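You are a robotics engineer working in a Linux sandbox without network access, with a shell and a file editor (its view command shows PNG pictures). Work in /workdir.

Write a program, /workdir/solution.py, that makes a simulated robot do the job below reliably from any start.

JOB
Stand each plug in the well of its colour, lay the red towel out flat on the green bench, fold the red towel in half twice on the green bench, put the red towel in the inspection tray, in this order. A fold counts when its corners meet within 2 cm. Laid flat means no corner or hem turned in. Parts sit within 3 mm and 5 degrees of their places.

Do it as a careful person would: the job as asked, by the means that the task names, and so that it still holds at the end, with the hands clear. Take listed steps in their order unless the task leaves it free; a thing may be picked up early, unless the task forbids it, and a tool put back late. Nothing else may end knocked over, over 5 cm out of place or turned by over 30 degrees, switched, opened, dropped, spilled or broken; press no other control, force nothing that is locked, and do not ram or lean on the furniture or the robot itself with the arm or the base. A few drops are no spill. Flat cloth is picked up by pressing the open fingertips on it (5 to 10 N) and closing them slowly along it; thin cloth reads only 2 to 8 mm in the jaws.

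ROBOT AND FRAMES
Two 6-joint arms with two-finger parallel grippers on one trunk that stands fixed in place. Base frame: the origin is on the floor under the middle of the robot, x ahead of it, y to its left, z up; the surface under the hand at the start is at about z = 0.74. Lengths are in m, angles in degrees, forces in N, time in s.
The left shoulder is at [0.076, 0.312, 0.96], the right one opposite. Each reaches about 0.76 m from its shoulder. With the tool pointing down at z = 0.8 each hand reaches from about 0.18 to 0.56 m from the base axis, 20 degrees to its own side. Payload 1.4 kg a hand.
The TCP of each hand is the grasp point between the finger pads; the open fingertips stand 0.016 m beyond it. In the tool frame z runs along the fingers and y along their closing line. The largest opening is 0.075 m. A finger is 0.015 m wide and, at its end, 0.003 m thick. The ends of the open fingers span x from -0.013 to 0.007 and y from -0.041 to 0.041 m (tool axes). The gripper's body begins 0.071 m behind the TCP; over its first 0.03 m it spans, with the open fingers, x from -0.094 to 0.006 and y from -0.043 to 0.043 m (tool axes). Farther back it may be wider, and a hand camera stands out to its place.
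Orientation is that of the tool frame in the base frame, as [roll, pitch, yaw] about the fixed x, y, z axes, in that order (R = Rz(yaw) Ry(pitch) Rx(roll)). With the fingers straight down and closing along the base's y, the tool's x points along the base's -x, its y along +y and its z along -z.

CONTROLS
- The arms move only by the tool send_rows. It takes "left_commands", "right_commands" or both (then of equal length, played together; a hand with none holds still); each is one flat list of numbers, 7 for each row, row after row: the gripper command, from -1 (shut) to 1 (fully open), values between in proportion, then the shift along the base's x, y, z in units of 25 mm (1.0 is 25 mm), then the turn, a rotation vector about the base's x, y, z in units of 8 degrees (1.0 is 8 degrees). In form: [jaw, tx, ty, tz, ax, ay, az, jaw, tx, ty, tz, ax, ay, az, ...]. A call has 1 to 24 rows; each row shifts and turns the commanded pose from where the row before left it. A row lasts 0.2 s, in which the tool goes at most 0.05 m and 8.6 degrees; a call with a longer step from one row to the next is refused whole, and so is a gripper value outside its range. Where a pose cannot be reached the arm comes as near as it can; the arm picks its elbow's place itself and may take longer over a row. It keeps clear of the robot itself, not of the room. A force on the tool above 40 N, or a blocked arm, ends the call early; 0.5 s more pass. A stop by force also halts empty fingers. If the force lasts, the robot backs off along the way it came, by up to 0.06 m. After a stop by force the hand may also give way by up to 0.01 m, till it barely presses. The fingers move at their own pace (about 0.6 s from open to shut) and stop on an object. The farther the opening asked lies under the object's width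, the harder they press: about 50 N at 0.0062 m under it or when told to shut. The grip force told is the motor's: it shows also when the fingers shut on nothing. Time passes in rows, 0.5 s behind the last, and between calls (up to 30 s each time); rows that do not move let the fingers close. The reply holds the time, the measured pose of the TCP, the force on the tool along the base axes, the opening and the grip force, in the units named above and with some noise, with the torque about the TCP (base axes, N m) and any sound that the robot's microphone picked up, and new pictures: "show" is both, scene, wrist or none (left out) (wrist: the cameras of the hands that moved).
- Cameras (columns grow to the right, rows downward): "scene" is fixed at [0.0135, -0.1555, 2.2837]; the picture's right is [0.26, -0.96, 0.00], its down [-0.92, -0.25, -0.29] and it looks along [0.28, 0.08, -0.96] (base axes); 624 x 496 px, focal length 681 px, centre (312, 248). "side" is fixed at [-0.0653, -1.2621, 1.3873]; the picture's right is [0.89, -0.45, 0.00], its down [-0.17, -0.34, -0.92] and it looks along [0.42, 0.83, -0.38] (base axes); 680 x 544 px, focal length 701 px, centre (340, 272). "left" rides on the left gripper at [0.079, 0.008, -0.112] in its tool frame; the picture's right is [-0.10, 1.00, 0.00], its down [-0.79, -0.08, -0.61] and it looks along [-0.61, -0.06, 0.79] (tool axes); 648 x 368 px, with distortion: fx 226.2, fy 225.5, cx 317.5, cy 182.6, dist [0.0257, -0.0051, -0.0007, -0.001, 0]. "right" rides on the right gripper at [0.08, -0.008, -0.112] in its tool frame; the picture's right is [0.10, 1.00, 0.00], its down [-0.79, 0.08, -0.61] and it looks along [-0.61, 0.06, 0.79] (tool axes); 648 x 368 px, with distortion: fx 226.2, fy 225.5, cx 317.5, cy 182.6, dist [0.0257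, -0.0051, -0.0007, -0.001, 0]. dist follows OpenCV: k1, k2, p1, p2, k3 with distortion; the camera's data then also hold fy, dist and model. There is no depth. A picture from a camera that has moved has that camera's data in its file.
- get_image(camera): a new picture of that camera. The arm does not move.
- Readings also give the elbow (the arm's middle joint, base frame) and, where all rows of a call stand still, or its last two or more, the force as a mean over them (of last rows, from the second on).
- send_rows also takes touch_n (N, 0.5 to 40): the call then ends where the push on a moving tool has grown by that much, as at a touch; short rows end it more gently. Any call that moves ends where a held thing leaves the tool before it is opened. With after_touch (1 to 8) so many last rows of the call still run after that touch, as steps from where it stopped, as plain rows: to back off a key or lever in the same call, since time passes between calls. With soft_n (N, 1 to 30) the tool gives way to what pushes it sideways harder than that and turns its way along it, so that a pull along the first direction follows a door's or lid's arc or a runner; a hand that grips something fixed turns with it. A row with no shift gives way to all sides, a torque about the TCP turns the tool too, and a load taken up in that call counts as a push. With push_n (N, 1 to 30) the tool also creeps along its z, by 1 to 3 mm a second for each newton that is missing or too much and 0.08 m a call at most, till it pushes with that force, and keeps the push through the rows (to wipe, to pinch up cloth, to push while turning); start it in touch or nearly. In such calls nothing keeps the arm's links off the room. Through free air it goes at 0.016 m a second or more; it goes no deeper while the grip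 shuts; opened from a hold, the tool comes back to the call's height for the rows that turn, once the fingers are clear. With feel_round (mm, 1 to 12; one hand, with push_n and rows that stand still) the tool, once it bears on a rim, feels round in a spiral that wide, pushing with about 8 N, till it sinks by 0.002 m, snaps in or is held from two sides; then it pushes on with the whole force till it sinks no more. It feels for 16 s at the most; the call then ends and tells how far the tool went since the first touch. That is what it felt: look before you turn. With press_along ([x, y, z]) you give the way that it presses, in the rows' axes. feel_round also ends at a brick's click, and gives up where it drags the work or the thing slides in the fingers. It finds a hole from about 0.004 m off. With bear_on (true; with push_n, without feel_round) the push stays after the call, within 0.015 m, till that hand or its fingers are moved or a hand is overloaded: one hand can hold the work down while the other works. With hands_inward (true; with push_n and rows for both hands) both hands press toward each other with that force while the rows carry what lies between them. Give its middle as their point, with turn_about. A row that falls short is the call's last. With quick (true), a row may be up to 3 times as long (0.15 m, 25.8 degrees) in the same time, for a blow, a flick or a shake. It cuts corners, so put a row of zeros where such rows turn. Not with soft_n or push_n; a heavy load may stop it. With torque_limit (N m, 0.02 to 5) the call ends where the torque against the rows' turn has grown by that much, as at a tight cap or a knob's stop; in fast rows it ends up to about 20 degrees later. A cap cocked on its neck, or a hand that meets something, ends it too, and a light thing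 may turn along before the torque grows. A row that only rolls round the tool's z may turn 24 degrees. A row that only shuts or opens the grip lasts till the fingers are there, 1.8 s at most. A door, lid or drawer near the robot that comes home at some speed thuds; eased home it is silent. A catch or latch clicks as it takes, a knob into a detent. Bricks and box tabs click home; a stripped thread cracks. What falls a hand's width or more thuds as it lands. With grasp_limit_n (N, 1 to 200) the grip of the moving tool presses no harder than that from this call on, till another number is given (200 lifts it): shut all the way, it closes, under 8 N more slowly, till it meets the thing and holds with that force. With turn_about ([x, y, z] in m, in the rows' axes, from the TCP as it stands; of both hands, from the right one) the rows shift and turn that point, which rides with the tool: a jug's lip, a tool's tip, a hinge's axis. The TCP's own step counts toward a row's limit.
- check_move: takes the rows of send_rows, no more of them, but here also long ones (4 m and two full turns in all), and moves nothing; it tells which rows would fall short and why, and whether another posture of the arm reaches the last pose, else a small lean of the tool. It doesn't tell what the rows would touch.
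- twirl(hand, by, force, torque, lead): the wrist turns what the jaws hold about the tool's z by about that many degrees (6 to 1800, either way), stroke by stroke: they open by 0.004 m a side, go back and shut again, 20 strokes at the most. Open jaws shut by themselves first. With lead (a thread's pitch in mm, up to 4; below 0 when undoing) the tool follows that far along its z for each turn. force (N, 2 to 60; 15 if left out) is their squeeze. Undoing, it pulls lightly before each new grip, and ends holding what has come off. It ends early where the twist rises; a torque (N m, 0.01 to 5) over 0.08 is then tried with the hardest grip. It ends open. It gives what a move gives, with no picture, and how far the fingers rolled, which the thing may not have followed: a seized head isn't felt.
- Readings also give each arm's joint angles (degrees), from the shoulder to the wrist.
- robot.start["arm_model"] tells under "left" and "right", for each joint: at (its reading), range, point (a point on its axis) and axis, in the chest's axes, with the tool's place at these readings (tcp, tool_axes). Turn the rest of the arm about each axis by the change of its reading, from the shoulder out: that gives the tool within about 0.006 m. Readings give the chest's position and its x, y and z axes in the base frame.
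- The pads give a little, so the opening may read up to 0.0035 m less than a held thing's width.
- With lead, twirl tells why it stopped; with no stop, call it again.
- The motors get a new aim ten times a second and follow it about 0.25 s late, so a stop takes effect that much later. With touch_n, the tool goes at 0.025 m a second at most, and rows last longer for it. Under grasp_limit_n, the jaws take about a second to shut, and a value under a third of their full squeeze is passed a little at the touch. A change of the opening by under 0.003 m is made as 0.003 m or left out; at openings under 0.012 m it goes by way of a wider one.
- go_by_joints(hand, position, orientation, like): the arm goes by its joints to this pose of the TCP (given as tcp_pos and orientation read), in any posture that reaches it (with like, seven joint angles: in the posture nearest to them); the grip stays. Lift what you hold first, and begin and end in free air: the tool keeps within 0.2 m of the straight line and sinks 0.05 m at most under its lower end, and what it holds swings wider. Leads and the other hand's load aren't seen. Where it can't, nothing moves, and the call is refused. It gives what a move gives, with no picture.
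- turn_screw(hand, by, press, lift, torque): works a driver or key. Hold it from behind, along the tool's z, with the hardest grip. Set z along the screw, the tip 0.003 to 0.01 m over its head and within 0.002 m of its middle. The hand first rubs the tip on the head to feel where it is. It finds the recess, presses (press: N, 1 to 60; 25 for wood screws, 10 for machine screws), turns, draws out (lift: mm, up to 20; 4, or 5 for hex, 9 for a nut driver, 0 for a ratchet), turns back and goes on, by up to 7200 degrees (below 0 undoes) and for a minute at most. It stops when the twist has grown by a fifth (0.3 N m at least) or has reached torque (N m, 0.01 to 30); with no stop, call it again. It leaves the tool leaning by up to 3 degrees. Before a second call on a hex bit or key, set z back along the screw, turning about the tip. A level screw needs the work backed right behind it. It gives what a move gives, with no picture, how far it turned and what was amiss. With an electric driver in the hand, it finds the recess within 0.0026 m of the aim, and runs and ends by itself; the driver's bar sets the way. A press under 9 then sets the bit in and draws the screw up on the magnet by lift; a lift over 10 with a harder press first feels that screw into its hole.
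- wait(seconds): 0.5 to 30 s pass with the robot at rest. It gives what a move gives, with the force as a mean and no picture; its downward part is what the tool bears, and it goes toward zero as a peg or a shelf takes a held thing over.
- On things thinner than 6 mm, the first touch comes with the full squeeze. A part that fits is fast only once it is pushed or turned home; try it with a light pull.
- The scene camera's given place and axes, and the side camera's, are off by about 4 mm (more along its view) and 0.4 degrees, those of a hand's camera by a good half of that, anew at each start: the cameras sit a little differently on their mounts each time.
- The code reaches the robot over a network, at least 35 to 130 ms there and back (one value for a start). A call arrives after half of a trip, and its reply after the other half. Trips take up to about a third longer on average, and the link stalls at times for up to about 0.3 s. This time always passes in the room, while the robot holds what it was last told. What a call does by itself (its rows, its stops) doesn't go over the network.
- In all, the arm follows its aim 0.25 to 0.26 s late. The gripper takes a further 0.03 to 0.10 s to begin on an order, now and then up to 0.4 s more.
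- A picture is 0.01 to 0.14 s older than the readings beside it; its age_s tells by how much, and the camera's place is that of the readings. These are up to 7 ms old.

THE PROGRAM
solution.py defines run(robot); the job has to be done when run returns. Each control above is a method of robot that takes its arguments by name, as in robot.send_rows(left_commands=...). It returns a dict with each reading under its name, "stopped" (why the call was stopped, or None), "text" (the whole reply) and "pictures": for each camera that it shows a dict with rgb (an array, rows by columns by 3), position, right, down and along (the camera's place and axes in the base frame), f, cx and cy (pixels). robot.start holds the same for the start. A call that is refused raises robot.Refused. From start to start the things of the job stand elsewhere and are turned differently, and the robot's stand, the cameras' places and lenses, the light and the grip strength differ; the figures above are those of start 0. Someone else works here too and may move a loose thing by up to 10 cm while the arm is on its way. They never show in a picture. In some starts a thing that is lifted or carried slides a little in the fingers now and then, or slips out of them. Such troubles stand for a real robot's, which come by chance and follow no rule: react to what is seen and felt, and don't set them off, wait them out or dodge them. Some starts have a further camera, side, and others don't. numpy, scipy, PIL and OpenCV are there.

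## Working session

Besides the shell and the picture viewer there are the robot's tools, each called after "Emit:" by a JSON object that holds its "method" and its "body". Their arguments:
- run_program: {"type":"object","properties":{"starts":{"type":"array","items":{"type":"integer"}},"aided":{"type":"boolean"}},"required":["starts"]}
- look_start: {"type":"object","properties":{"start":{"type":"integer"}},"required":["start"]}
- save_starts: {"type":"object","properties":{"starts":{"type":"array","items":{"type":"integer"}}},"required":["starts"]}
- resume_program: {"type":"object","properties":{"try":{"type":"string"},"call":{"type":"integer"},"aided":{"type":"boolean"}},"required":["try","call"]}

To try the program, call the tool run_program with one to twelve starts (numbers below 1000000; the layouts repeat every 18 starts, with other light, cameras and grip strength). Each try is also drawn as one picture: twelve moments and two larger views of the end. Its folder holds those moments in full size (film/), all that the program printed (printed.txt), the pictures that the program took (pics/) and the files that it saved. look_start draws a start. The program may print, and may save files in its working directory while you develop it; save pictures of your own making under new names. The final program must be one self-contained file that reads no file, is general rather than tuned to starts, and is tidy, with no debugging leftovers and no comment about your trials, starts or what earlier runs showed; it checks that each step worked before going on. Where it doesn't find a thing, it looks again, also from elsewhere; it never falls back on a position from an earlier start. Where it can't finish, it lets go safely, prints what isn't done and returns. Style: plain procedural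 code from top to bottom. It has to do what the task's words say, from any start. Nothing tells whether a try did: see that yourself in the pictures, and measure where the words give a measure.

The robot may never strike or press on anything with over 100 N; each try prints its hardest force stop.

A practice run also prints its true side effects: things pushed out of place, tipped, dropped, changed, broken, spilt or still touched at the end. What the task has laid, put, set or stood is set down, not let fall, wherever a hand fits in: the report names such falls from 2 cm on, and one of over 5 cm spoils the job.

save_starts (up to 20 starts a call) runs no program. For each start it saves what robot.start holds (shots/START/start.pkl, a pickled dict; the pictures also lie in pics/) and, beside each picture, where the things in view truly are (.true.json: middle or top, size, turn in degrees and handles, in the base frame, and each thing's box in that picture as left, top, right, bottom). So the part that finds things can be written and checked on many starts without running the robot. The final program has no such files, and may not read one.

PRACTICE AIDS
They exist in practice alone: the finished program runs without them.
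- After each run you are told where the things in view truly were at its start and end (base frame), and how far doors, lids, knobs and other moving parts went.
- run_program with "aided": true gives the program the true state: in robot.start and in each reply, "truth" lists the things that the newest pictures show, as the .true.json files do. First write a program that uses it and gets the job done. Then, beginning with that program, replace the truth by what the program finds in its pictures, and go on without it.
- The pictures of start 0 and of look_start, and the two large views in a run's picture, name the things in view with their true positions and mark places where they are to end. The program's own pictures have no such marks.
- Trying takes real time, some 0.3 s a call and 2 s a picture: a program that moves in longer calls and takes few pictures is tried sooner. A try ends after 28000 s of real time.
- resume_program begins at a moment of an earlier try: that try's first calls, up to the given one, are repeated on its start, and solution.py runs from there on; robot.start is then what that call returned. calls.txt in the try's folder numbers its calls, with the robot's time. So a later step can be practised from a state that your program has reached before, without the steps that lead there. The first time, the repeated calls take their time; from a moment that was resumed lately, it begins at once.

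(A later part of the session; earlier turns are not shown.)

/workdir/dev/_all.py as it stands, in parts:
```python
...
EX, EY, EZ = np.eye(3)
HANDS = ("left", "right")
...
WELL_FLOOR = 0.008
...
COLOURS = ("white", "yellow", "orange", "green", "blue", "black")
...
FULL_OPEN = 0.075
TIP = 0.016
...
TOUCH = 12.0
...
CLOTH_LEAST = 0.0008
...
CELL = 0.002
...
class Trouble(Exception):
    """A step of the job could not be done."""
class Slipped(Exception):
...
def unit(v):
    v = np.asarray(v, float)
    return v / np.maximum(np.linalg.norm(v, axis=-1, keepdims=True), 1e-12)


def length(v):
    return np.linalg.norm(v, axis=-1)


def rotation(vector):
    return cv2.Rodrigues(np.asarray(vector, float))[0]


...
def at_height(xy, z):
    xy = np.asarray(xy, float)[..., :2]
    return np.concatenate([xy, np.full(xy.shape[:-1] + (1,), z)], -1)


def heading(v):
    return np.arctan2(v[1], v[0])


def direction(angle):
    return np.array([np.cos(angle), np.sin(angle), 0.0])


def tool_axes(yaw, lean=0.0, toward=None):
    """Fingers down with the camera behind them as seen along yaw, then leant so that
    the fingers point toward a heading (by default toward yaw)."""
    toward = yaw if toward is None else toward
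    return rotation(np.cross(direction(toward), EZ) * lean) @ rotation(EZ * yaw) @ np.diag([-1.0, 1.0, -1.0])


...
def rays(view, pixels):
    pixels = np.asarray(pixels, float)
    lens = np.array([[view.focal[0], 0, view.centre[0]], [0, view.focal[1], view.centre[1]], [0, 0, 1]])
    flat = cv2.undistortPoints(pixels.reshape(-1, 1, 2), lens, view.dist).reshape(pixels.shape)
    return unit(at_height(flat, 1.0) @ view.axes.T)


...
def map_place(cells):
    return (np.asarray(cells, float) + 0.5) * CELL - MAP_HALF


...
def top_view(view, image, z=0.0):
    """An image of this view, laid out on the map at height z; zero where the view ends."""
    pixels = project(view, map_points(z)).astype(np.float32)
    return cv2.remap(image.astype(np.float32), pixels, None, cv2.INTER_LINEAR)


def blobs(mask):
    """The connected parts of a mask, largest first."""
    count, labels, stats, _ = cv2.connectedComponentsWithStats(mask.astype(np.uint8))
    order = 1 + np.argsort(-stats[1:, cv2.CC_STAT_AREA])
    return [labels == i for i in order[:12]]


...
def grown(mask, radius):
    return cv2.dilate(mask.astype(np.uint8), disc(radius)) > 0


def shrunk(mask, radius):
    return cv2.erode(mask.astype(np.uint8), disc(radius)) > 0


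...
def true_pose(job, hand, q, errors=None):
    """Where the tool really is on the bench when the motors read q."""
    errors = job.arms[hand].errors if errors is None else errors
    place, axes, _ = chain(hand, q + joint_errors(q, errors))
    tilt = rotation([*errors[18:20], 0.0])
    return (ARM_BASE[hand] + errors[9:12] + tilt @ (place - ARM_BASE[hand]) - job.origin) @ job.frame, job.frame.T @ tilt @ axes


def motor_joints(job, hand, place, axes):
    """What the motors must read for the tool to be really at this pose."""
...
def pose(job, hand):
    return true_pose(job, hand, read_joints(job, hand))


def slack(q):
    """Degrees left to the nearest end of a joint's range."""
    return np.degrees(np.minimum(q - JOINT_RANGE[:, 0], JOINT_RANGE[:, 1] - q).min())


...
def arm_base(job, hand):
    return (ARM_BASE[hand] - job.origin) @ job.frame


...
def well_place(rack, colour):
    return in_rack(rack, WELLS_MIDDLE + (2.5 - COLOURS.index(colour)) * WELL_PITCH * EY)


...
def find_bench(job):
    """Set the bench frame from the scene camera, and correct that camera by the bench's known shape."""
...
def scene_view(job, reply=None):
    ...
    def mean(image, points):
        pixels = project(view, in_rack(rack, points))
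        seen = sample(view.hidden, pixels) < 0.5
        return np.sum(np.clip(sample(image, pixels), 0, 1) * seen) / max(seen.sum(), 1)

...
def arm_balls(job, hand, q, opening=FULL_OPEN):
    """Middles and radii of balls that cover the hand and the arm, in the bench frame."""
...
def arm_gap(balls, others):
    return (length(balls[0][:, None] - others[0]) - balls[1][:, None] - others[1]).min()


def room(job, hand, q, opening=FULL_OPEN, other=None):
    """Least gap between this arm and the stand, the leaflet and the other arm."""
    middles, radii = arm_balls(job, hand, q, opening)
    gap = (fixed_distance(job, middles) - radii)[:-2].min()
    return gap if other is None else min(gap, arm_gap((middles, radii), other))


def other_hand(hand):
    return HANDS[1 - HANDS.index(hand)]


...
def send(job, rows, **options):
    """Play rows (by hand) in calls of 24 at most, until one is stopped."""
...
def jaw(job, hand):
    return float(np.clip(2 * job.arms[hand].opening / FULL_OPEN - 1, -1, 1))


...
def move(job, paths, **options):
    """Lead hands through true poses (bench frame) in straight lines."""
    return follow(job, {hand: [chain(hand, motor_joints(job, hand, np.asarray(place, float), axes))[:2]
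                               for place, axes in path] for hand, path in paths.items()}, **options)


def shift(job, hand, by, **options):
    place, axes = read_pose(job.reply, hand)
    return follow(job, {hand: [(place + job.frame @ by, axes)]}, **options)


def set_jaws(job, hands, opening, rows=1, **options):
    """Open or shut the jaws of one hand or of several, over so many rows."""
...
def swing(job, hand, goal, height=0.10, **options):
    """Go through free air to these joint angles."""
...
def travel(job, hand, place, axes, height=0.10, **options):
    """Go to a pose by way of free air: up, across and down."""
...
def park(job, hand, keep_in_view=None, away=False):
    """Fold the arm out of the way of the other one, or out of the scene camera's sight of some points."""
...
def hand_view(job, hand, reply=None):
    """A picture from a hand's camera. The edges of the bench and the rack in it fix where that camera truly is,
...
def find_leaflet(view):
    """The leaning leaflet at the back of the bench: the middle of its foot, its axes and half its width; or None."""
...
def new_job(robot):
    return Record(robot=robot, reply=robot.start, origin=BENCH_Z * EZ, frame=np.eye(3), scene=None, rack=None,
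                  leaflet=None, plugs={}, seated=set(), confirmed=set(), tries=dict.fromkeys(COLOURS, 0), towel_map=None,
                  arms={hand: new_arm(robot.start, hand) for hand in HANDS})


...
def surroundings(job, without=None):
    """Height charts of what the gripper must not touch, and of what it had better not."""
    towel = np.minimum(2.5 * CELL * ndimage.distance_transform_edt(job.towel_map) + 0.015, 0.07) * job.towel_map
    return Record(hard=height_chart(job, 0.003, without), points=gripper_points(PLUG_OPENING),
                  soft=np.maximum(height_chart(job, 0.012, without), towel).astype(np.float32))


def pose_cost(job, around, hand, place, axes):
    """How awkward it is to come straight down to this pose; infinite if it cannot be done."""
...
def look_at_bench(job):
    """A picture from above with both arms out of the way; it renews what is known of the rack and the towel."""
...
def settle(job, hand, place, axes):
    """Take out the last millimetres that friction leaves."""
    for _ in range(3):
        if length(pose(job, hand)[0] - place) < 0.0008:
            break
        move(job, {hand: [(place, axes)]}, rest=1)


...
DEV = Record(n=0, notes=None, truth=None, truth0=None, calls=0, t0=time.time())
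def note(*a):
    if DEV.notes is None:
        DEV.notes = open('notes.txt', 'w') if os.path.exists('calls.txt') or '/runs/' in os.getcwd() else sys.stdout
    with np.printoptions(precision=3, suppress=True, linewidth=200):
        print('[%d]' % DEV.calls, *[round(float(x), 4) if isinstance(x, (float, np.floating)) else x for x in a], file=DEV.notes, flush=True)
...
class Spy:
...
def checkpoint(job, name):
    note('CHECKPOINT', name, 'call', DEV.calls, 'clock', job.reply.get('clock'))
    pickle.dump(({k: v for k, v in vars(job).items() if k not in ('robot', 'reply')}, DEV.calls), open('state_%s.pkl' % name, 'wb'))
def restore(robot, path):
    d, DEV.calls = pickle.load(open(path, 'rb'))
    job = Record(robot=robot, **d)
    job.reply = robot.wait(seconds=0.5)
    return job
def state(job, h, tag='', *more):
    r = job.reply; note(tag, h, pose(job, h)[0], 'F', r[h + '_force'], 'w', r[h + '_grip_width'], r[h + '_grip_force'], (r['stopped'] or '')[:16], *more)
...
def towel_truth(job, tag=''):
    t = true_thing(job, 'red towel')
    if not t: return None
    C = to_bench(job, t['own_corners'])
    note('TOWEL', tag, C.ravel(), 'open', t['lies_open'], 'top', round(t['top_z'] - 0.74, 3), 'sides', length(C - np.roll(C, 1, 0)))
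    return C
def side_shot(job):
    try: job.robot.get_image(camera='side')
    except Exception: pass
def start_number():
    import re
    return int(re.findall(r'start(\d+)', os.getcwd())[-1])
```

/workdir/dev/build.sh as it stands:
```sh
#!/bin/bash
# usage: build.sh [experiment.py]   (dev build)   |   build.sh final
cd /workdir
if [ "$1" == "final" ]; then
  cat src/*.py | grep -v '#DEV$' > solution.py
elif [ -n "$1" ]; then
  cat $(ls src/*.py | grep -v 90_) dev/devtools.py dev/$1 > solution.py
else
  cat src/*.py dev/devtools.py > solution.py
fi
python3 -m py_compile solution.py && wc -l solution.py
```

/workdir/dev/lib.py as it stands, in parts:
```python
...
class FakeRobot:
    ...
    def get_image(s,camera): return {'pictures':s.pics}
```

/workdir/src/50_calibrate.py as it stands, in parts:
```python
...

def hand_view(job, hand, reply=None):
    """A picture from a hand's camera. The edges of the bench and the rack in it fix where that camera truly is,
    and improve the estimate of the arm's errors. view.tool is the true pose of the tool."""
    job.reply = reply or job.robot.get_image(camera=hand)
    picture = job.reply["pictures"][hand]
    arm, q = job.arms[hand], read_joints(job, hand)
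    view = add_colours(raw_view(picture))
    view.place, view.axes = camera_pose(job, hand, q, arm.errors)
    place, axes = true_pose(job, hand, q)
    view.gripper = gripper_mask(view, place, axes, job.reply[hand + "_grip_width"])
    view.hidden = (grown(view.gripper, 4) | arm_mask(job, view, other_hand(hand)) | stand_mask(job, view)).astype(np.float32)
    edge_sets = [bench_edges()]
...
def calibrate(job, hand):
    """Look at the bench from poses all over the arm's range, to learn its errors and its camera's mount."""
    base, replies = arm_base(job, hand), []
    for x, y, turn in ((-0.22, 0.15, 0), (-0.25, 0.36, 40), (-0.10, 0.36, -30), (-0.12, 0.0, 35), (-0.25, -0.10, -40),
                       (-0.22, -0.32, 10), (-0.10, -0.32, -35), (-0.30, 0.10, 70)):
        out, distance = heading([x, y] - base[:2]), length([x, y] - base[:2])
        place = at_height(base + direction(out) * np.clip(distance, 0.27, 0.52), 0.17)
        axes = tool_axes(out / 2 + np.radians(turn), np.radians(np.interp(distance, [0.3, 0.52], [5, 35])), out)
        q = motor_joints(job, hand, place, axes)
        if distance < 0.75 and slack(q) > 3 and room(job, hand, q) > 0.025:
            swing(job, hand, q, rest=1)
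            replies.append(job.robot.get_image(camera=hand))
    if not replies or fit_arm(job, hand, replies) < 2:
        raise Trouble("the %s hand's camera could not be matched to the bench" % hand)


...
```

View /workdir/dev/a.png

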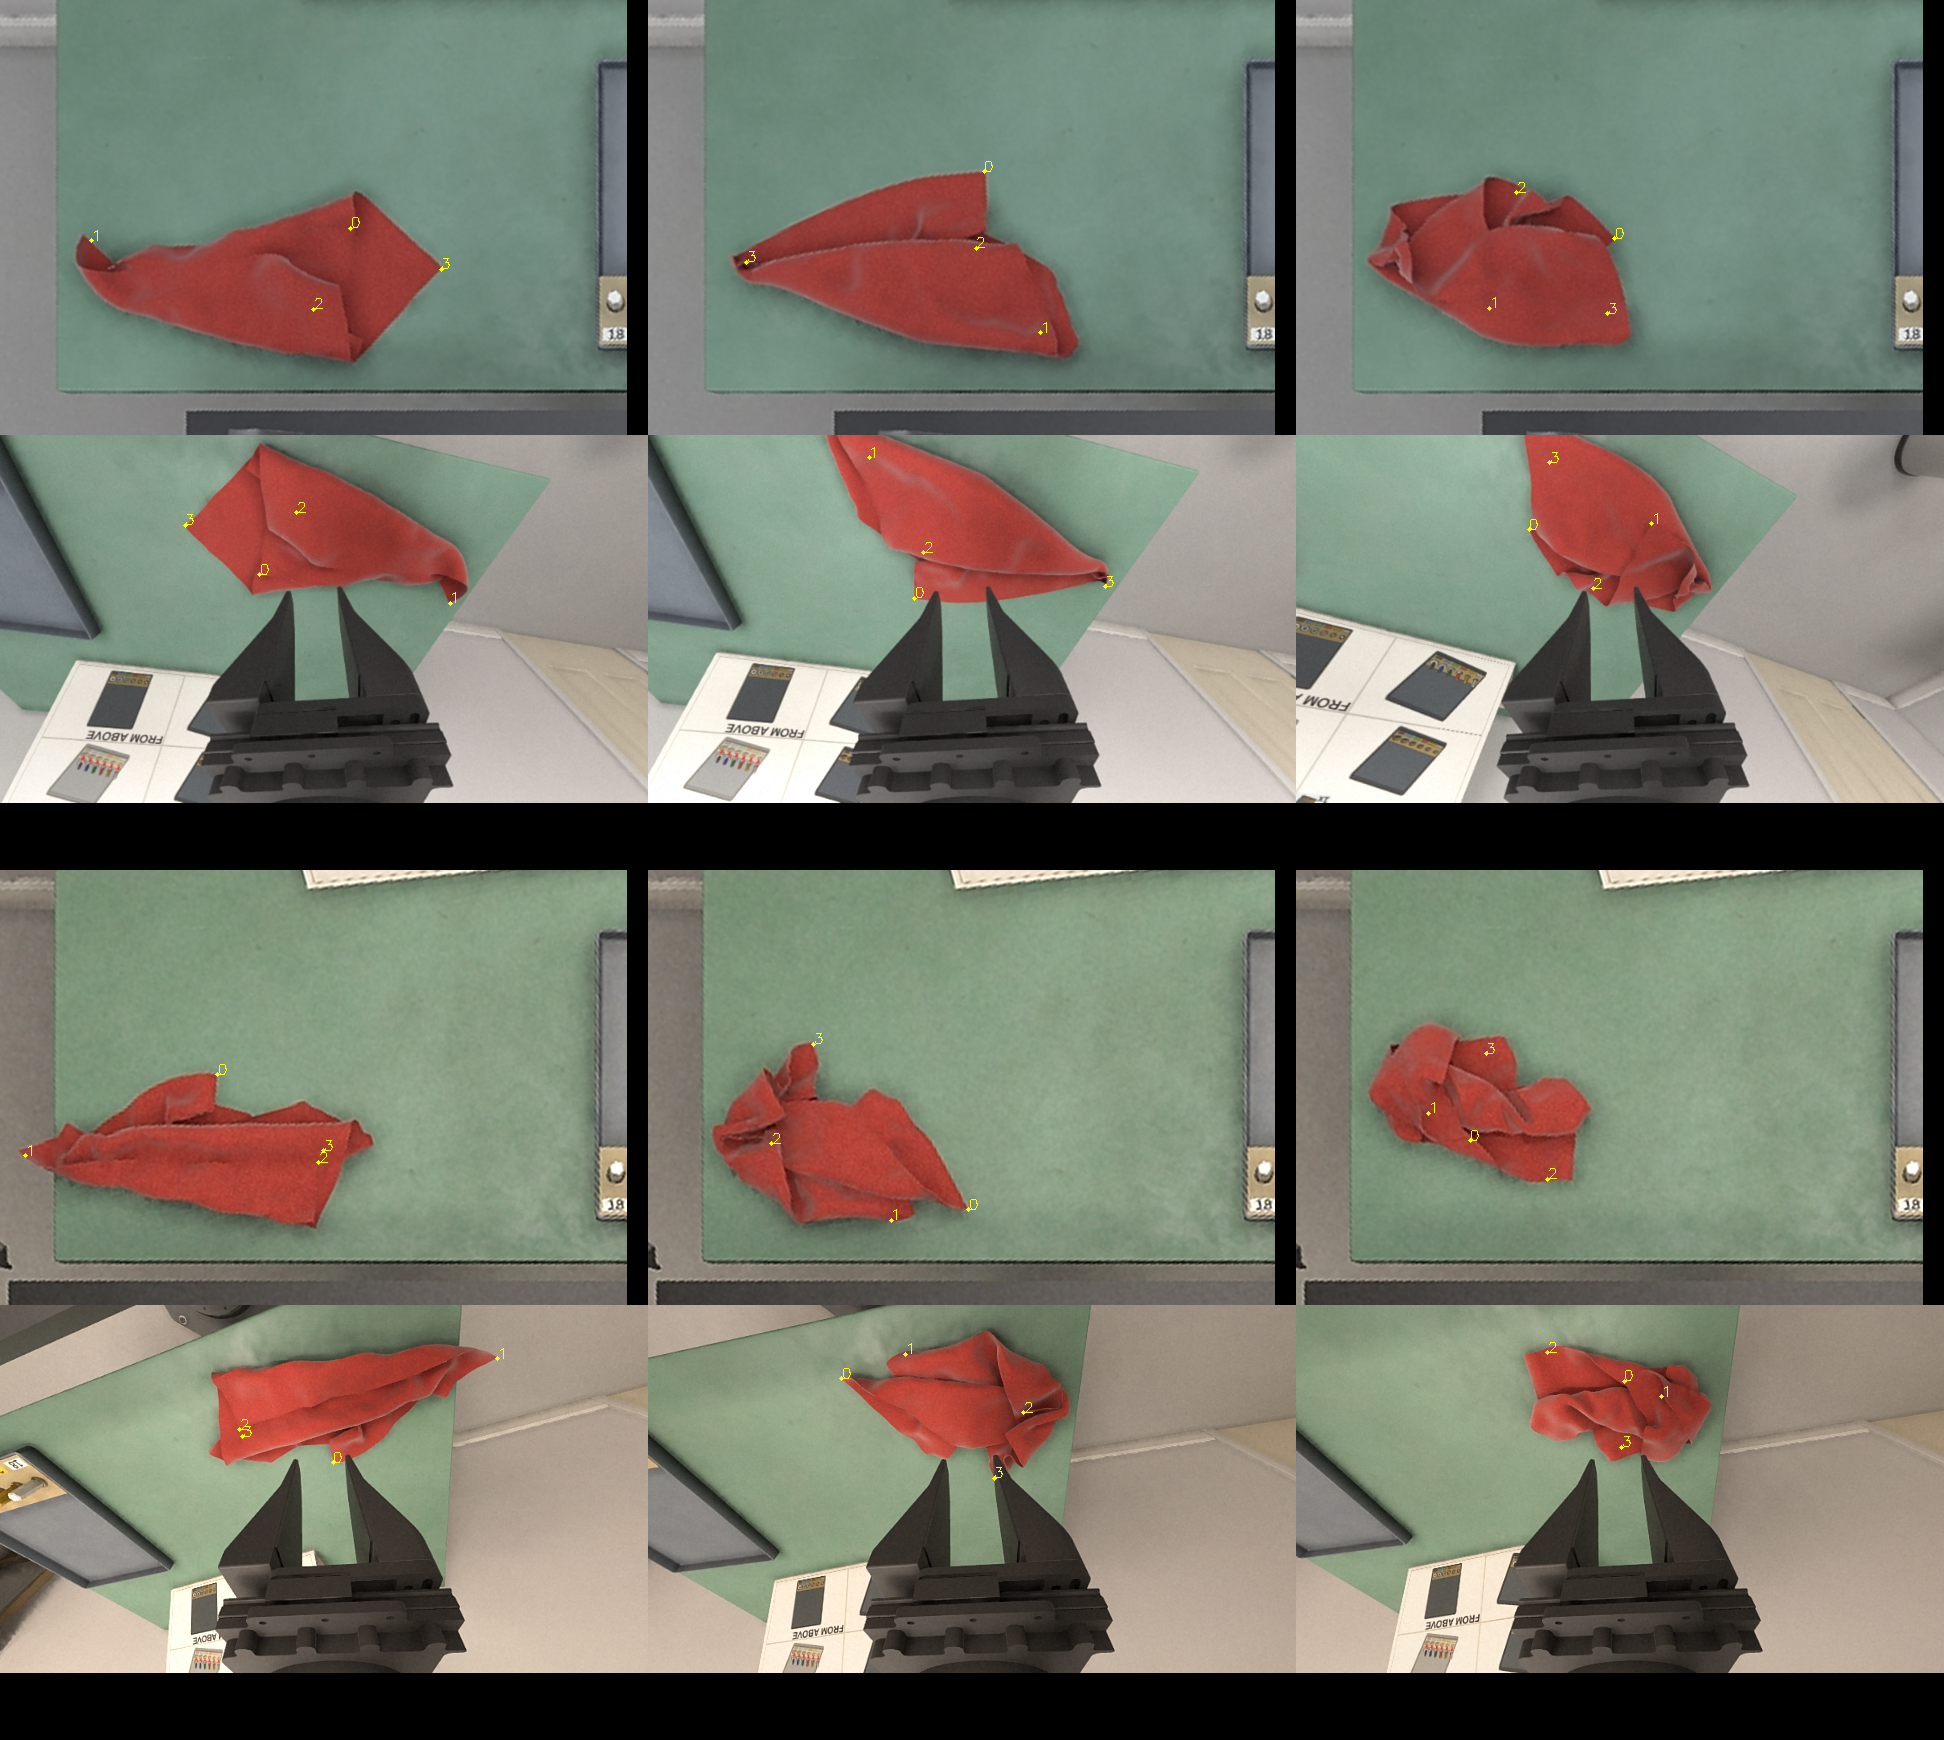

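```bash
cd /workdir/dev; cat t15.py | head -40; python3 - <<'E'
import json,numpy as np
for s in range(18):
    d=json.load(open(f'../shots/{s}/pics/000_scene.true.json'))
    d=d if isinstance(d,list) else list(d.values())[0]
    b=[t for t in d if t['name']=='green bench'][0]; l=[t for t in d if 'leaflet' in t['name']][0]; t=[t for t in d if t['name']=='red towel'][0]
    print(s,b['top'][:2],b['yaw'],'leaflet',np.round(np.array(l['centre'][:2])-b['top'][:2],2),l['yaw'],'towel',np.round(np.array(t['centre'][:2])-b['top'][:2],2),t['lies_open'],[k for k in t if k not in('name','centre','corners','top_z','own_corners','lies_open','box')])
E
```

```text
from lib import *
import time
for st in [int(a) for a in sys.argv[1:]] or range(18):
    d=pickle.load(open(f'../shots/{st}/start.pkl','rb')); tr=json.load(open(f'../shots/{st}/pics/000_scene.true.json'))['things']
    job=new_job(Record(start=d)); job.robot=FakeRobot(d['pictures']); find_bench(job); v=scene_view(job); job.leaflet=find_leaflet(v) if st!=15 else None; job.rack=np.array([-0.261+0.03*(st==15),-0.29,0])
    o,f=true_frame(tr,job.frame); job.towel_map=blobs(top_view(v,v.red,0.02)>0.5)[0]
    job.plugs={c:Record(foot=at_height((np.array([t for t in tr if t['name'].startswith(c+' set')][0]['centre'])-o)@f,0),up=EZ,lying=False) for c in COLOURS}
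    out=[]; t0=time.time()
    for c in COLOURS:
        p=plan_plug(job,c)
        desc=lambda h:'%s%d/%d'%(h.hand[0],round(np.degrees(heading(h.axes[:,1]))-90+180)%360-180,round(np.degrees(np.arcsin(-h.axes[2,0]))))
        out.append(c[:3]+' NONE' if p is None else '%s %.0f %s>%s%s'%(c[:3],p.cost,desc(p.take),desc(p.put),'' if p.last else '@%.2f,%.2f'%tuple(p.put.foot[:2])))
    print(st,' | '.join(out),round(time.time()-t0))Traceback (most recent call last):
  File "<stdin>", line 5, in <module>
TypeError: 'float' object is not iterable
```

```bash
cd /workdir/dev; python3 - <<'E'
import json,numpy as np
for s in range(18):
    d=json.load(open(f'../shots/{s}/pics/000_scene.true.json'))['things']
    b=[t for t in d if t['name']=='green bench'][0]; l=[t for t in d if 'leaflet' in t['name']][0]; t=[t for t in d if t['name']=='red towel'][0]
    print(s,b['top'][:2],b['yaw'],'leaflet',np.round(np.array(l['centre'][:2])-b['top'][:2],2),l['yaw'],'towel',np.round(np.array(t['centre'][:2])-b['top'][:2],2),t['lies_open'],[k for k in t if k not in('name','centre','corners','top_z','own_corners','lies_open','box')])
E
```

```text
0 [0.548, -0.03] -90.0 leaflet [ 0.2  -0.03] -84.0 towel [-0.18  0.13] 0.23 []
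1 [0.548, -0.03] -90.0 leaflet [ 0.19 -0.07] -80.0 towel [-0.22  0.08] 0.27 []
2 [0.548, -0.13] -90.0 leaflet [ 0.16 -0.01] -92.0 towel [-0.2   0.14] 0.24 []
3 [0.548, -0.03] -90.0 leaflet [0.15 0.04] -88.0 towel [-0.19  0.08] 0.19 []Traceback (most recent call last):
  File "<stdin>", line 4, in <module>
IndexError: list index out of range
```

```bash
cd /workdir/dev; python3 - <<'E'
import json,numpy as np,glob
for s in range(18):
    d=sum([json.load(open(f))['things'] for f in glob.glob(f'../shots/{s}/pics/000_*.true.json')],[])
    g=lambda n:([t for t in d if n in t['name']]+[None])[0]
    b,l,t=g('green bench'),g('leaflet'),g('red towel')
    print(s,b['top'][:2],b['yaw'],'leaflet',l and np.round(np.array(l['centre'][:2])-b['top'][:2],2),l and l['yaw'],'towel',t and np.round(np.array(t['centre'][:2])-b['top'][:2],2),t and t['lies_open'])
E
```

```text
0 [0.548, -0.03] -90.0 leaflet [ 0.2  -0.03] -84.0 towel [-0.18  0.13] 0.23
1 [0.548, -0.03] -90.0 leaflet [ 0.19 -0.07] -80.0 towel [-0.22  0.08] 0.27
2 [0.548, -0.13] -90.0 leaflet [ 0.16 -0.01] -92.0 towel [-0.2   0.14] 0.24
3 [0.548, -0.03] -90.0 leaflet [0.15 0.04] -88.0 towel [-0.19  0.08] 0.19
4 [0.598, -0.18] -90.0 leaflet None None towel [-0.15  0.08] 0.26
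5 [0.598, -0.18] -90.0 leaflet None None towel [-0.14  0.09] 0.21
6 [0.498, -0.08] -90.0 leaflet [0.19 0.02] -81.0 towel [-0.2   0.14] 0.23
7 [0.598, 0.12] -90.0 leaflet None None towel [-0.13  0.14] 0.21
8 [0.598, -0.08] -90.0 leaflet None None towel [-0.14  0.08] 0.22
9 [0.598, 0.02] -90.0 leaflet None None towel [-0.15  0.08] 0.27
10 [0.598, 0.02] -90.0 leaflet None None towel [-0.12  0.14] 0.24
11 [0.598, -0.03] -90.0 leaflet None None towel [-0.19  0.11] 0.25
12 [0.598, -0.08] -90.0 leaflet None None towel [-0.16  0.14] 0.28
13 [0.548, -0.03] -90.0 leaflet None None towel [-0.2  0.1] 0.25
14 [0.548, 0.17] -90.0 leaflet None None towel [-0.23  0.08] 0.23
15 [0.437, -0.479] -135.0 leaflet [ 0.23 -0.09] -141.0 towel [-0.09  0.21] 0.24
16 [0.598, -0.08] -90.0 leaflet None None towel [-0.12  0.13] 0.19
17 [0.648, -0.13] -90.0 leaflet None None towel [-0.22  0.08] 0.2
```

```bash
cd /workdir; cat > src/70_cloth_moves.py <<'E'


# ---------------------------------------------------------------- handling cloth

def wrapped(angle):
    return (angle + np.pi) % (2 * np.pi) - np.pi


def tip(job, hand):
    place, axes = pose(job, hand)
    return place + TIP * axes[:, 2]


def tool_yaw(axes):
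    return heading(axes[:, 1]) - np.pi / 2


def ground_place(point, axes):
    """Where the TCP is when the lowest part of the fingertips is at this point."""
    return point - axes @ [np.interp(axes[2, 0], [-0.15, 0.15], [0.006, -0.010]), 0, TIP]


def pinch_hold(job, around, hand, point, closing, leeway=30, sides=(-90, 90)):
    """The best way for a hand to pinch cloth at a point with its jaws closing about along a heading; or None."""
    holds = []
    for off, side, lean in itertools.product(range(-leeway, leeway + 1, 15), sides, (0, 12, 24, 36, 46, 54, -15, -30)):
        yaw = closing + np.radians(off + side)
        axes = tool_axes(yaw, np.radians(lean))
        cost = pose_cost(job, around, hand, ground_place(point + 0.003 * EZ, axes), axes)
        holds.append(Record(cost=cost + (lean / 18) ** 2 + (off / 30) ** 2, hand=hand, point=point, yaw=yaw, axes=axes))
    best = min(holds, key=lambda hold: hold.cost)
    return best if best.cost < np.inf else None


def pinch(job, hold, opening, force=8):
    """Press the open fingertips on the cloth and close them slowly along it. True if they have some."""
    hand, axes, place = hold.hand, hold.axes, ground_place(hold.point, hold.axes)
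    job.arms[hand].opening = opening
    travel(job, hand, place + 0.03 * EZ, axes, rest=1)
    settle(job, hand, place + 0.03 * EZ, axes)
    move(job, {hand: [(place + 0.001 * EZ, axes)]}, speed=0.04, touch_n=TOUCH)
    send(job, {hand: [[jaw(job, hand), 0, 0, 0, 0, 0, 0]] * 4}, push_n=force, press_along=[0, 0, -1])
    state(job, hand, "pressed", (pose(job, hand)[0] - place) * 1000)  #DEV
    set_jaws(job, hand, 0.0, rows=10, push_n=force, press_along=[0, 0, -1])
    set_jaws(job, hand, 0.0)
    state(job, hand, "pinched", (pose(job, hand)[0] - place) * 1000)  #DEV
    shift(job, hand, 0.012 * EZ, speed=0.05, rest=1)
    return has_cloth(job, hand)


def has_cloth(job, hand):
    held = job.reply[hand + "_grip_width"] > CLOTH_LEAST
    job.arms[hand].least_width = CLOTH_LEAST / 2 if held else -1.0
    state(job, hand, "has cloth", held)  #DEV
    return held


def eased(job, hand, point, axes):
    """The pose with the fingertips at this point, leant from these axes no more than the arm's reach asks; or None."""
    across = np.cross(direction(heading(point - arm_base(job, hand))), EZ)
    for lean in sorted(range(-72, 125, 4), key=abs):
        leant = rotation(across * np.radians(lean)) @ axes
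        q = motor_joints(job, hand, point - TIP * leant[:, 2], leant)
        if slack(q) > 4 and room(job, hand, q, 0.01) > 0.008:
            return point - TIP * leant[:, 2], leant
    return None


def upright(job, hand, point, yaw):
    """A key for tip_paths: the fingers point down at this point, and are turned as near to a yaw as the wrist allows."""
    out = heading(point - arm_base(job, hand))
    return np.asarray(point, float), tool_axes(out + np.clip(wrapped(yaw - out), -1.75, 1.75))


def tip_paths(job, keys, starts=None):
    """Poses that lead the fingertips of hands in step and in straight lines through keys (a point and the wanted axes);
    None if that cannot be done."""
    stops = {}
    for hand in keys:
        poses = [starts[hand] if starts else pose(job, hand)] + [eased(job, hand, *key) for key in keys[hand]]
        if any(stop is None for stop in poses):
            return None
        stops[hand] = np.array([np.r_[place + TIP * axes[:, 2], motor_joints(job, hand, place, axes)] for place, axes in poses])
    spans = np.max([np.maximum(length(steps[:, :3]) / 0.029, np.abs(steps[:, 3:]).max(1) / 0.13)
                    for steps in (np.diff(rows, axis=0) for rows in stops.values())], 0)
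    paths = {hand: [eased(job, hand, row[:3], true_pose(job, hand, row[3:])[1])
                    for a, b, span in zip(rows, rows[1:], spans) for row in np.linspace(a, b, 2 + int(span))[1:]]
             for hand, rows in stops.items()}
    if any(step is None for path in paths.values() for step in path):
        return None
    for steps in zip(*paths.values()):
        balls = [arm_balls(job, hand, motor_joints(job, hand, *step), 0.01) for hand, step in zip(paths, steps)]
        if len(balls) == 2 and arm_gap(*balls) < 0.003:
            return None
    return paths


def lead(job, keys, **options):
    paths = tip_paths(job, keys)
    if paths is None:
        raise Trouble("the towel cannot be led that way")
    return move(job, paths, **options)


def let_go(job, hands, away=0.0):
    """Open the jaws gently and rise clear of the cloth."""
    set_jaws(job, hands, 0.03, rows=3)
    poses = {hand: pose(job, hand) for hand in hands}
    move(job, {hand: [(place + away + 0.03 * EZ, axes), (place + away + 0.09 * EZ, axes)] for hand, (place, axes) in poses.items()}, speed=0.08)
E
cat > dev/t30.py <<'E'
from lib import *
def fake_job(st):
    d=pickle.load(open(f'../shots/{st}/start.pkl','rb'))
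    job=new_job(Record(start=d)); job.robot=FakeRobot(d['pictures']); find_bench(job); v=scene_view(job); job.leaflet=find_leaflet(v) if st!=15 else None; job.rack=np.array([-0.261,-0.29,0])
    job.towel_map=blobs(top_view(v,v.red,0.02)>0.5)[0]&False
    job.plugs={c:Record(foot=well_place(job.rack,c)+WELL_FLOOR*EZ,up=EZ) for c in COLOURS}
    return job
if __name__=='__main__':
 for st in (0,6,14,17,4,15):
  job=fake_job(st); print('layout',st,[arm_base(job,h)[:2] for h in HANDS])
  for holder in HANDS:
    c=other_hand(holder)
    for x,y in ((-0.15,0.05),(-0.15,0.15),(-0.05,0.05),(-0.05,0.15),(-0.25,0.1)):
        top=np.array([x,y,0.61]); P=eased(job,holder,*upright(job,holder,top,heading(top-arm_base(job,holder))))
        if P is None: print('  ',holder,x,y,'no hold'); continue
        hb=arm_balls(job,holder,motor_joints(job,holder,*P),0.01); ok=[]
        for yaw in range(-180,180,15):
            R=tool_axes(np.radians(yaw),np.radians(85)); good=99
            for back,z in ((0.14,0.20),(0.14,0.30),(-0.03,0.15),(-0.03,0.36),(0.06,0.15)):
                q=motor_joints(job,c,np.array([x,y,z])-back*R[:,2],R); b=arm_balls(job,c,q)
                good=min(good,slack(q),1000*room(job,c,q,other=hb),1000*((b[0][:,2]-b[1]).min()))
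            if good>3: ok.append((yaw,round(good)))
        print('  ',holder,x,y,'lean',round(np.degrees(np.arccos(-P[1][2,2]))),ok)
E
cd dev; python3 t30.py | cut -c1-200
```

```text
layout 0 [array([-0.481,  0.33 ]), array([-0.484, -0.27 ])]
   left -0.15 0.05 lean 80 [(60, 5), (75, 14), (90, 4)]
   left -0.15 0.15 lean 76 [(45, 13), (60, 13), (75, 18), (90, 18), (105, 3)]
   left -0.05 0.05 lean 88 [(0, 21), (15, 18), (30, 13), (45, 13), (60, 18), (75, 18), (90, 4)]
   left -0.05 0.15 lean 84 [(0, 14), (15, 31), (30, 24), (45, 22), (60, 24), (75, 31), (90, 14)]
   left -0.25 0.1 lean 76 [(90, 12)]
   right -0.15 0.05 lean 84 [(-75, 11), (-60, 4)]
   right -0.15 0.15 lean 92 [(-60, 6)]
   right -0.05 0.05 lean 92 [(-75, 12), (-60, 17), (-45, 11), (-30, 10), (-15, 14), (0, 23)]
   right -0.05 0.15 lean 100 [(-60, 13), (-45, 9), (-30, 3), (-15, 4), (0, 10)]
   right -0.25 0.1 lean 80 []
layout 6 [array([-0.432,  0.376]), array([-0.434, -0.224])]
   left -0.15 0.05 lean 80 [(75, 9)]
   left -0.15 0.15 lean 76 [(60, 4), (75, 9), (90, 13)]
   left -0.05 0.05 lean 88 [(-15, 4), (15, 7), (30, 4), (45, 5), (60, 11), (75, 11)]
   left -0.05 0.15 lean 80 [(15, 8), (30, 15), (45, 12), (60, 15), (75, 22), (90, 10)]
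   left -0.25 0.1 lean 76 [(90, 5)]
   right -0.15 0.05 lean 80 [(-90, 5), (-75, 7)]
   right -0.15 0.15 lean 84 []
   right -0.05 0.05 lean 84 [(-90, 4), (-75, 20), (-60, 12), (-45, 8), (-30, 10), (-15, 7)]
   right -0.05 0.15 lean 92 [(-75, 4), (-60, 11), (-15, 4), (15, 4)]
   right -0.25 0.1 lean 76 []
layout 14 [array([-0.482,  0.12 ]), array([-0.479, -0.48 ])]
   left -0.15 0.05 lean 76 [(45, 21), (60, 25), (75, 27), (90, 33), (105, 14)]
   left -0.15 0.15 lean 76 []
   left -0.05 0.05 lean 80 [(30, 10), (45, 20), (60, 20), (75, 6)]
   left -0.05 0.15 lean 80 []
   left -0.25 0.1 lean 76 [(75, 25), (90, 29), (105, 27), (120, 9)]
   right -0.15 0.05 lean 104 []
   right -0.15 0.15 no hold
   right -0.05 0.05 lean 124 []
   right -0.05 0.15 no hold
   right -0.25 0.1 lean 104 []
layout 17 [array([-0.593,  0.427]), array([-0.593, -0.173])]
   left -0.15 0.05 lean 96 [(0, 16), (15, 9), (30, 7), (45, 11), (60, 20), (75, 5)]
   left -0.15 0.15 lean 88 [(0, 22), (15, 19), (30, 14), (45, 15), (60, 20), (75, 18), (90, 4)]
   left -0.05 0.05 lean 112 [(0, 7), (15, 14), (30, 11), (45, 13), (60, 20), (75, 6)]
   left -0.05 0.15 lean 100 [(15, 27), (30, 26), (45, 27), (60, 34), (75, 17)]
   left -0.25 0.1 lean 84 [(60, 5), (75, 10)]
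   right -0.15 0.05 lean 88 [(-90, 9), (-75, 27), (-60, 22), (-45, 19), (-30, 20), (-15, 26), (0, 13)]
   right -0.15 0.15 lean 92 [(-75, 12), (-60, 19), (-45, 12), (-30, 11), (-15, 14), (0, 23)]
   right -0.05 0.05 lean 96 [(-60, 25), (-45, 31), (-30, 30), (-15, 22)]
   right -0.05 0.15 lean 104 [(-75, 12), (-60, 31), (-45, 25), (-30, 23), (-15, 24)]
   right -0.25 0.1 lean 80 [(-90, 5), (-75, 15), (-60, 7), (-45, 3)]
layout 4 [array([-0.535,  0.485]), array([-0.535, -0.115])]
   left -0.15 0.05 lean 96 [(-15, 6), (45, 3), (60, 7)]
   left -0.15 0.15 lean 88 [(-15, 4), (15, 8), (45, 4), (60, 11), (75, 9)]
   left -0.05 0.05 lean 112 [(0, 13), (15, 9), (30, 10), (45, 17), (60, 13)]
   left -0.05 0.15 lean 100 [(0, 12), (15, 17), (30, 15), (45, 17), (60, 24), (75, 10)]
   left -0.25 0.1 lean 84 []
   right -0.15 0.05 lean 80 [(-105, 3), (-90, 18), (-75, 25), (-60, 20), (-45, 19), (-30, 23), (-15, 10), (0, 5)]
   right -0.15 0.15 lean 84 [(-90, 5), (-75, 21), (-60, 13), (-45, 9), (-30, 11), (-15, 9), (0, 3)]
   right -0.05 0.05 lean 88 [(-75, 24), (-60, 32), (-45, 29), (-30, 30), (-15, 27)]
   right -0.05 0.15 lean 92 [(-90, 4), (-75, 20), (-60, 26), (-45, 21), (-30, 20), (-15, 24), (0, 11)]
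   right -0.25 0.1 lean 76 [(-90, 15), (-75, 10), (-60, 5)]
layout 15 [array([-0.82 ,  0.283]), array([-0.398, -0.143])]
   left -0.15 0.05 no hold
   left -0.15 0.15 lean 124 []
   left -0.05 0.05 no hold
   left -0.05 0.15 no hold
   left -0.25 0.1 lean 100 []
   right -0.15 0.05 lean 76 []
   right -0.15 0.15 lean 80 [(-30, 12), (-15, 20), (0, 17)]
   right -0.05 0.05 lean 80 []
   right -0.05 0.15 lean 84 []
   right -0.25 0.1 lean 76 [(-75, 3), (-60, 18), (-45, 28), (-30, 22), (-15, 20)]
```

```bash
cd /workdir; cat > src/74_spread.py <<'E'


# ---------------------------------------------------------------- spreading the towel

HANG_HEIGHT = 0.62


def hanging_plans(job):
    """Ways to hang the towel from one hand so that the other can take its lowest point, the roomiest first."""
    plans = []
    for holder, x, y in itertools.product(HANDS, (-0.22, -0.14, -0.06), (0.05, 0.11, 0.17)):
        catcher, top = other_hand(holder), np.array([x, y, HANG_HEIGHT])
        held = eased(job, holder, *upright(job, holder, top, heading(top - arm_base(job, holder))))
        if held is None:
            continue
        holder_balls = arm_balls(job, holder, motor_joints(job, holder, *held), 0.01)
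        for yaw in np.radians(np.arange(-180, 180, 15)):
            axes, spare = tool_axes(yaw, np.radians(85)), 20
            for back, z in ((0.13, 0.20), (0.13, 0.34), (0.07, 0.15), (-0.04, 0.15), (-0.04, 0.36)):
                q = motor_joints(job, catcher, at_height(top, z) - back * axes[:, 2], axes)
                spare = min(spare, slack(q), 1000 * room(job, catcher, q, other=holder_balls)) if spare > 0 else spare
            if spare > 3:
                sideways = np.sin(yaw) * (1 if catcher == "right" else -1)
                plans.append(Record(cost=-spare - 8 * sideways, holder=holder, catcher=catcher, top=top, axes=axes, held=held[1]))
    return sorted(plans, key=lambda plan: plan.cost)


def lowest_sight(job, hand, plumb):
    """Camera place, ray and rough place of the lowest point of the towel that hangs about a plumb line; or None."""
    view = hand_view(job, hand)
    parts = blobs(grown(shrunk((view.red > 0.5) & ~view.gripper, 1), 1))
    if not parts or parts[0].sum() < 60:
        return None
    parts = [part for part in parts if part.sum() >= 60]
    ray, ahead = rays(view, np.argwhere(np.any(parts, 0))[:, ::-1]), unit(at_height(plumb - view.place, 0.0))
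    points = view.place + ray * (((plumb - view.place) @ ahead) / np.maximum(ray @ ahead, 0.05))[:, None]
    points = points[length((points - plumb)[:, :2]) < 0.13]
    if len(points) < 60:
        return None
    lowest = points[points[:, 2] < points[:, 2].min() + 0.003].mean(0)
    return Record(place=view.place, ray=unit(lowest - view.place), point=lowest)


def crossing(sights, guess):
    """The point nearest to some rays, and to a guess where they leave it open."""
    flats = [np.eye(3) - np.outer(sight.ray, sight.ray) for sight in sights]
    return np.linalg.solve(sum(flats) + 0.002 * np.eye(3), sum(flat @ sight.place for flat, sight in zip(flats, sights)) + 0.002 * guess)


def catch_lowest(job, plan):
    """Take the lowest point of the hanging towel, which is a corner, with the free hand."""
    hand, axes, ahead = plan.catcher, plan.axes, plan.axes[:, 2]
    plumb = tip(job, plan.holder)
    job.arms[hand].opening = FULL_OPEN
    swing(job, hand, motor_joints(job, hand, at_height(plumb, 0.21) - 0.13 * ahead, axes), rest=3)
    sight = lowest_sight(job, hand, plumb)
    if sight is None:
        move(job, {hand: [(at_height(plumb, 0.34) - 0.13 * ahead, axes)]}, rest=1)
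        sight = lowest_sight(job, hand, plumb)
    sights = []
    for rise in (0.055, 0.0):
        if sight is None:
            return False
        move(job, {hand: [(at_height(sight.point, max(sight.point[2] + rise, 0.14)) - 0.10 * ahead, axes)]}, speed=0.1, rest=1)
        sight = lowest_sight(job, hand, sight.point)
        sights += [sight] if sight else []
    lowest = crossing(sights, sights[-1].point)
    note("lowest", lowest, [sight.point for sight in sights], "plumb", plumb)  #DEV
    towel_truth(job, "hanging")  #DEV
    place = lowest + 0.012 * EZ
    move(job, {hand: [(place - 0.06 * ahead, axes), (place, axes)]}, speed=0.06, rest=1)
    side_shot(job)  #DEV
    set_jaws(job, hand, 0.0, rows=5)
    set_jaws(job, hand, 0.0)
    has_cloth(job, hand)
    return True
E
cat > dev/towel_exp.py <<'E'
def look(job,tag,wrist=False):
    view=look_at_bench(job); C=towel_truth(job,tag); side_shot(job); view.mask=job.towel_map
    if wrist:
        mid=at_height(map_place(np.argwhere(job.towel_map).mean(0)),0.0)
        h=min(HANDS,key=lambda h:length(arm_base(job,h)-mid)); out=heading(mid-arm_base(job,h))
        P=eased(job,h,*upright(job,h,mid+0.2*EZ-0.03*direction(out),out))
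        if P: travel(job,h,*P,rest=1); hand_view(job,h)
    job.towel_map=job.towel_map&False
    return C,view
def resume(robot):
    spec=[l.split() for l in open('/workdir/dev/resume.txt') if l.split() and l.split()[0].endswith('start%d'%start_number())][-1]
    return restore(Spy(robot),'/workdir/runs/%s/state_%s.pkl'%(spec[0],spec[1])),spec[2:]
def first_spread(job):
    C,view=look(job,'start')
    pts=at_height(map_place(np.argwhere(view.mask)),0.0); mid=pts.mean(0)
    plan=hanging_plans(job)[0]; h=plan.holder; note('hang plan',h,plan.top,np.degrees(tool_yaw(plan.axes)))
    around=surroundings(job); best=None
    for a in np.radians(np.arange(0,360,30)):
        e=pts[np.argmax(pts@direction(a))]; inward=unit(pts[length(pts-e)<0.04].mean(0)-e); sharp=(length(pts-e)<0.04).sum()*CELL**2/(np.pi*0.04**2)
        hold=pinch_hold(job,around,h,e+0.018*inward,heading(inward)+np.pi/2)
        if hold:
            hold.cost+=10*sharp+1.0*(hold.axes[:,0]@inward<0)
            if best is None or hold.cost<best.cost: best=hold
    note('HOLD',best.point,best.cost,np.degrees(best.yaw))
    park(job,plan.catcher,away=True)
    if not pinch(job,best,0.05): return False
    lead(job,{h:[(best.point+0.12*EZ,best.axes),upright(job,h,at_height(plan.top,0.35),heading(plan.top-arm_base(job,h))),(plan.top,plan.held)]},rest=4)
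    side_shot(job)
    if not catch_lowest(job,plan): return False
    side_shot(job); hand_view(job,plan.catcher); towel_truth(job,'caught')
    a,b=tip(job,h),tip(job,plan.catcher); d=length(a-b); s=1 if h=='left' else -1
    yc=np.clip((arm_base(job,'left')[1]+arm_base(job,'right')[1])/2,-0.10+d/2,0.40-d/2)
    note('span',d,yc)
    def pair(x,z,span,tilt=0):
        m=np.array([x,yc,z]); v=span/2*np.array([0,s*np.cos(tilt),np.sin(tilt)])
        return {h:upright(job,h,m+v,np.radians(20)*s),plan.catcher:upright(job,plan.catcher,m-v,np.radians(75)*s)}
    def seq(*ps): return {k:[p[k] for p in ps] for k in HANDS}
    lead(job,seq(pair(-0.18,0.38,0.85*d,np.radians(45)),pair(-0.24,0.35,0.85*d),pair(-0.24,0.35,d-0.015)),speed=0.12,rest=3)
    for k in range(4):
        for hh in HANDS: state(job,hh,'stretch',length(tip(job,'left')-tip(job,'right')))
        if k<3: lead(job,seq(pair(-0.24,0.35,d-0.005+0.01*k)),speed=0.03,rest=3)
    lead(job,seq(pair(-0.24,0.35,d)),speed=0.03,rest=3)
    side_shot(job); towel_truth(job,'stretched')
    lead(job,seq(pair(-0.29,0.30,d),pair(-0.01,0.03,d),pair(0.0,0.012,d-0.01)),speed=0.10,rest=1)
    side_shot(job)
    let_go(job,HANDS)
    C,view=look(job,'triangle',True)
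    checkpoint(job,'tri')
    return True
E
cat dev/towel_exp.py > dev/exp_t2.py; cat >> dev/exp_t2.py <<'E'
def run(robot):
    job,args=resume(robot)
    first_spread(job)
E
printf "008_start0 plugs\n008_start14 plugs\n" > dev/resume.txt; dev/build.sh exp_t2.py
```

```text
1807 solution.py
```

Emit:
{"method": "resume_program", "body": {"try": "008_start14", "call": 271, "aided": true}}

```text
start 14: the program crashed; ended at 477 s after 20 calls; force stops 0; side effects: kt towel is still touched; picture: runs/009_start14/film.png
truly, at the start (base frame, m): white setting plug middle [0.573, 0.45, 0.768], turned -61.0 degrees; yellow setting plug middle [0.393, 0.391, 0.768], turned 35.0 degrees; orange setting plug middle [0.748, 0.447, 0.768], turned -49.0 degrees; green setting plug middle [0.485, 0.511, 0.768], turned 53.0 degrees; blue setting plug middle [0.414, 0.507, 0.768], turned -133.0 degrees; black setting plug middle [0.387, 0.579, 0.768], turned -151.0 degrees; red towel middle [0.317, 0.253, 0.76], its own corners [[0.342, 0.247, 0.741], [0.431, 0.2, 0.761], [0.242, 0.265, 0.741], [0.265, 0.336, 0.741]], 23% lying open; green bench top [0.548, 0.17, 0.74], turned -90.0 degrees; inspection tray top [0.447, -0.12, 0.744], turned -90.0 degrees; inspection tray middle [0.408, -0.12, 0.752], turned -90.0 degrees
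truly, at the end (base frame, m): white setting plug middle [0.294, -0.018, 0.776], turned 73.0 degrees; yellow setting plug middle [0.294, -0.058, 0.776], turned -40.0 degrees; orange setting plug middle [0.294, -0.098, 0.776], turned -149.0 degrees; green setting plug middle [0.294, -0.138, 0.776], turned 130.0 degrees; blue setting plug middle [0.294, -0.178, 0.776], turned 165.0 degrees; black setting plug middle [0.294, -0.218, 0.776], turned 105.0 degrees; red towel middle [0.29, 0.235, 1.134], its own corners [[0.325, 0.168, 1.043], [0.308, 0.223, 1.39], [0.303, 0.231, 1.059], [0.31, 0.288, 0.906]], 13% lying open; green bench top [0.548, 0.17, 0.74], turned -90.0 degrees; inspection tray top [0.447, -0.12, 0.744], turned -90.0 degrees; inspection tray middle [0.408, -0.12, 0.752], turned -90.0 degrees; inspection leaflet middle [0.755, 0.14, 0.873], turned -90.0 degrees
Traceback (most recent call last):
  File "solution.py", line 1807, in run
    first_spread(job)
    ~~~~~~~~~~~~^^^^^
  File "solution.py", line 1784, in first_spread
    if not catch_lowest(job,plan): return False
           ~~~~~~~~~~~~^^^^^^^^^^
  File "solution.py", line 1661, in catch_lowest
    sight = lowest_sight(job, hand, plumb)
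  File "solution.py", line 1635, in lowest_sight
    view = hand_view(job, hand)
  File "solution.py", line 772, in hand_view
    arm, q = job.arms[hand], read_joints(job, hand)
                             ~~~~~~~~~~~^^^^^^^^^^^
  File "solution.py", line 244, in read_joints
    return joints_for(hand, *read_pose(job.reply, hand))
                             ~~~~~~~~~^^^^^^^^^^^^^^^^^
  File "solution.py", line 239, in read_pose
    roll, pitch, yaw = np.radians(reply[hand + "_orientation"])
                                  ~~~~~^^^^^^^^^^^^^^^^^^^^^^^
KeyError: 'right_orientation'
```

```bash
cd /workdir; ls runs | tail -3; r=$(ls runs | tail -1); grep -v "view\|tip " runs/$r/notes.txt | cut -c1-230
```

```text
008_start21
008_start5
009_start14
[273] TOWEL start [-0.206  0.077  0.001 -0.117  0.03   0.021 -0.306  0.095  0.001 -0.283  0.166  0.001] open 0.23 top 0.074 sides [0.118 0.103 0.201 0.075]
[274] hang plan left [-0.22  0.05  0.62] 90.0
[274] HOLD [-0.142  0.043  0.   ] 2.7558 349.7303
[282] pressed left [-0.145  0.043  0.016] F [-0.8, 1.8, 10.2] w 0.0498 0.0  [-0.151 -0.577 -0.037]
[284] pinched left [-0.143  0.043  0.016] F [-0.8, -0.3, 8.9] w 0.0079 26.0  [ 0.937 -0.473 -0.033]
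[285] has cloth left [-0.143  0.042  0.022] F [0.8, 0.7, -1.7] w 0.0079 25.1  True
```

```bash
cd /workdir; python3 - <<'E'
p='src/50_calibrate.py'; s=open(p).read()
s=s.replace('job.reply = reply or job.robot.get_image(camera=hand)','job.reply = reply or with_picture(job, hand)')
s=s.replace('replies.append(job.robot.get_image(camera=hand))','replies.append(with_picture(job, hand))')
s=s.replace('''def hand_view(job, hand, reply=None):''','''def with_picture(job, camera):
    """The latest readings with a new picture."""
    return {**job.reply, "pictures": job.robot.get_image(camera=camera)["pictures"]}


def hand_view(job, hand, reply=None):''')
open(p,'w').write(s)
E
dev/build.sh exp_t2.py
cat > dev/last.sh <<'E'
#!/bin/bash
# notes of the newest runs (n back), without view lines
cd /workdir; for r in $(ls runs | tail -${1:-1}); do echo == $r; grep -v "\] view\|  tip \|STOP.*changed by as much" runs/$r/notes.txt | cut -c1-${2:-200}; done
E
chmod +x dev/last.sh
cat > dev/pics.py <<'E'
import cv2,glob,sys,numpy as np
# pics.py run pattern [cols] [width] [first] [last]
r,pat=sys.argv[1:3]; cols=int(sys.argv[3]) if len(sys.argv)>3 else 4; w=int(sys.argv[4]) if len(sys.argv)>4 else 476
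fs=sorted(f for p in pat.split(',') for f in glob.glob(f'/workdir/runs/{r}/pics/*{p}.png') if '/000_' not in f)
fs=fs[int(sys.argv[5]) if len(sys.argv)>5 else 0:int(sys.argv[6]) if len(sys.argv)>6 else None]
ims=[]
for f in fs:
    i=cv2.imread(f); i=cv2.resize(i,(w,int(w*i.shape[0]/i.shape[1])),interpolation=cv2.INTER_AREA); cv2.putText(i,f.split('/')[-1][:-4],(2,12),0,0.45,(255,0,255),1); ims.append(i)
h=max(i.shape[0] for i in ims); out=np.zeros((-(-len(ims)//cols)*h,cols*w,3),np.uint8)
for k,i in enumerate(ims): out[k//cols*h:k//cols*h+i.shape[0],k%cols*w:(k%cols+1)*w]=i
cv2.imwrite('/workdir/dev/a.png',out); print(len(ims))
E
```

```text
1812 solution.py
```

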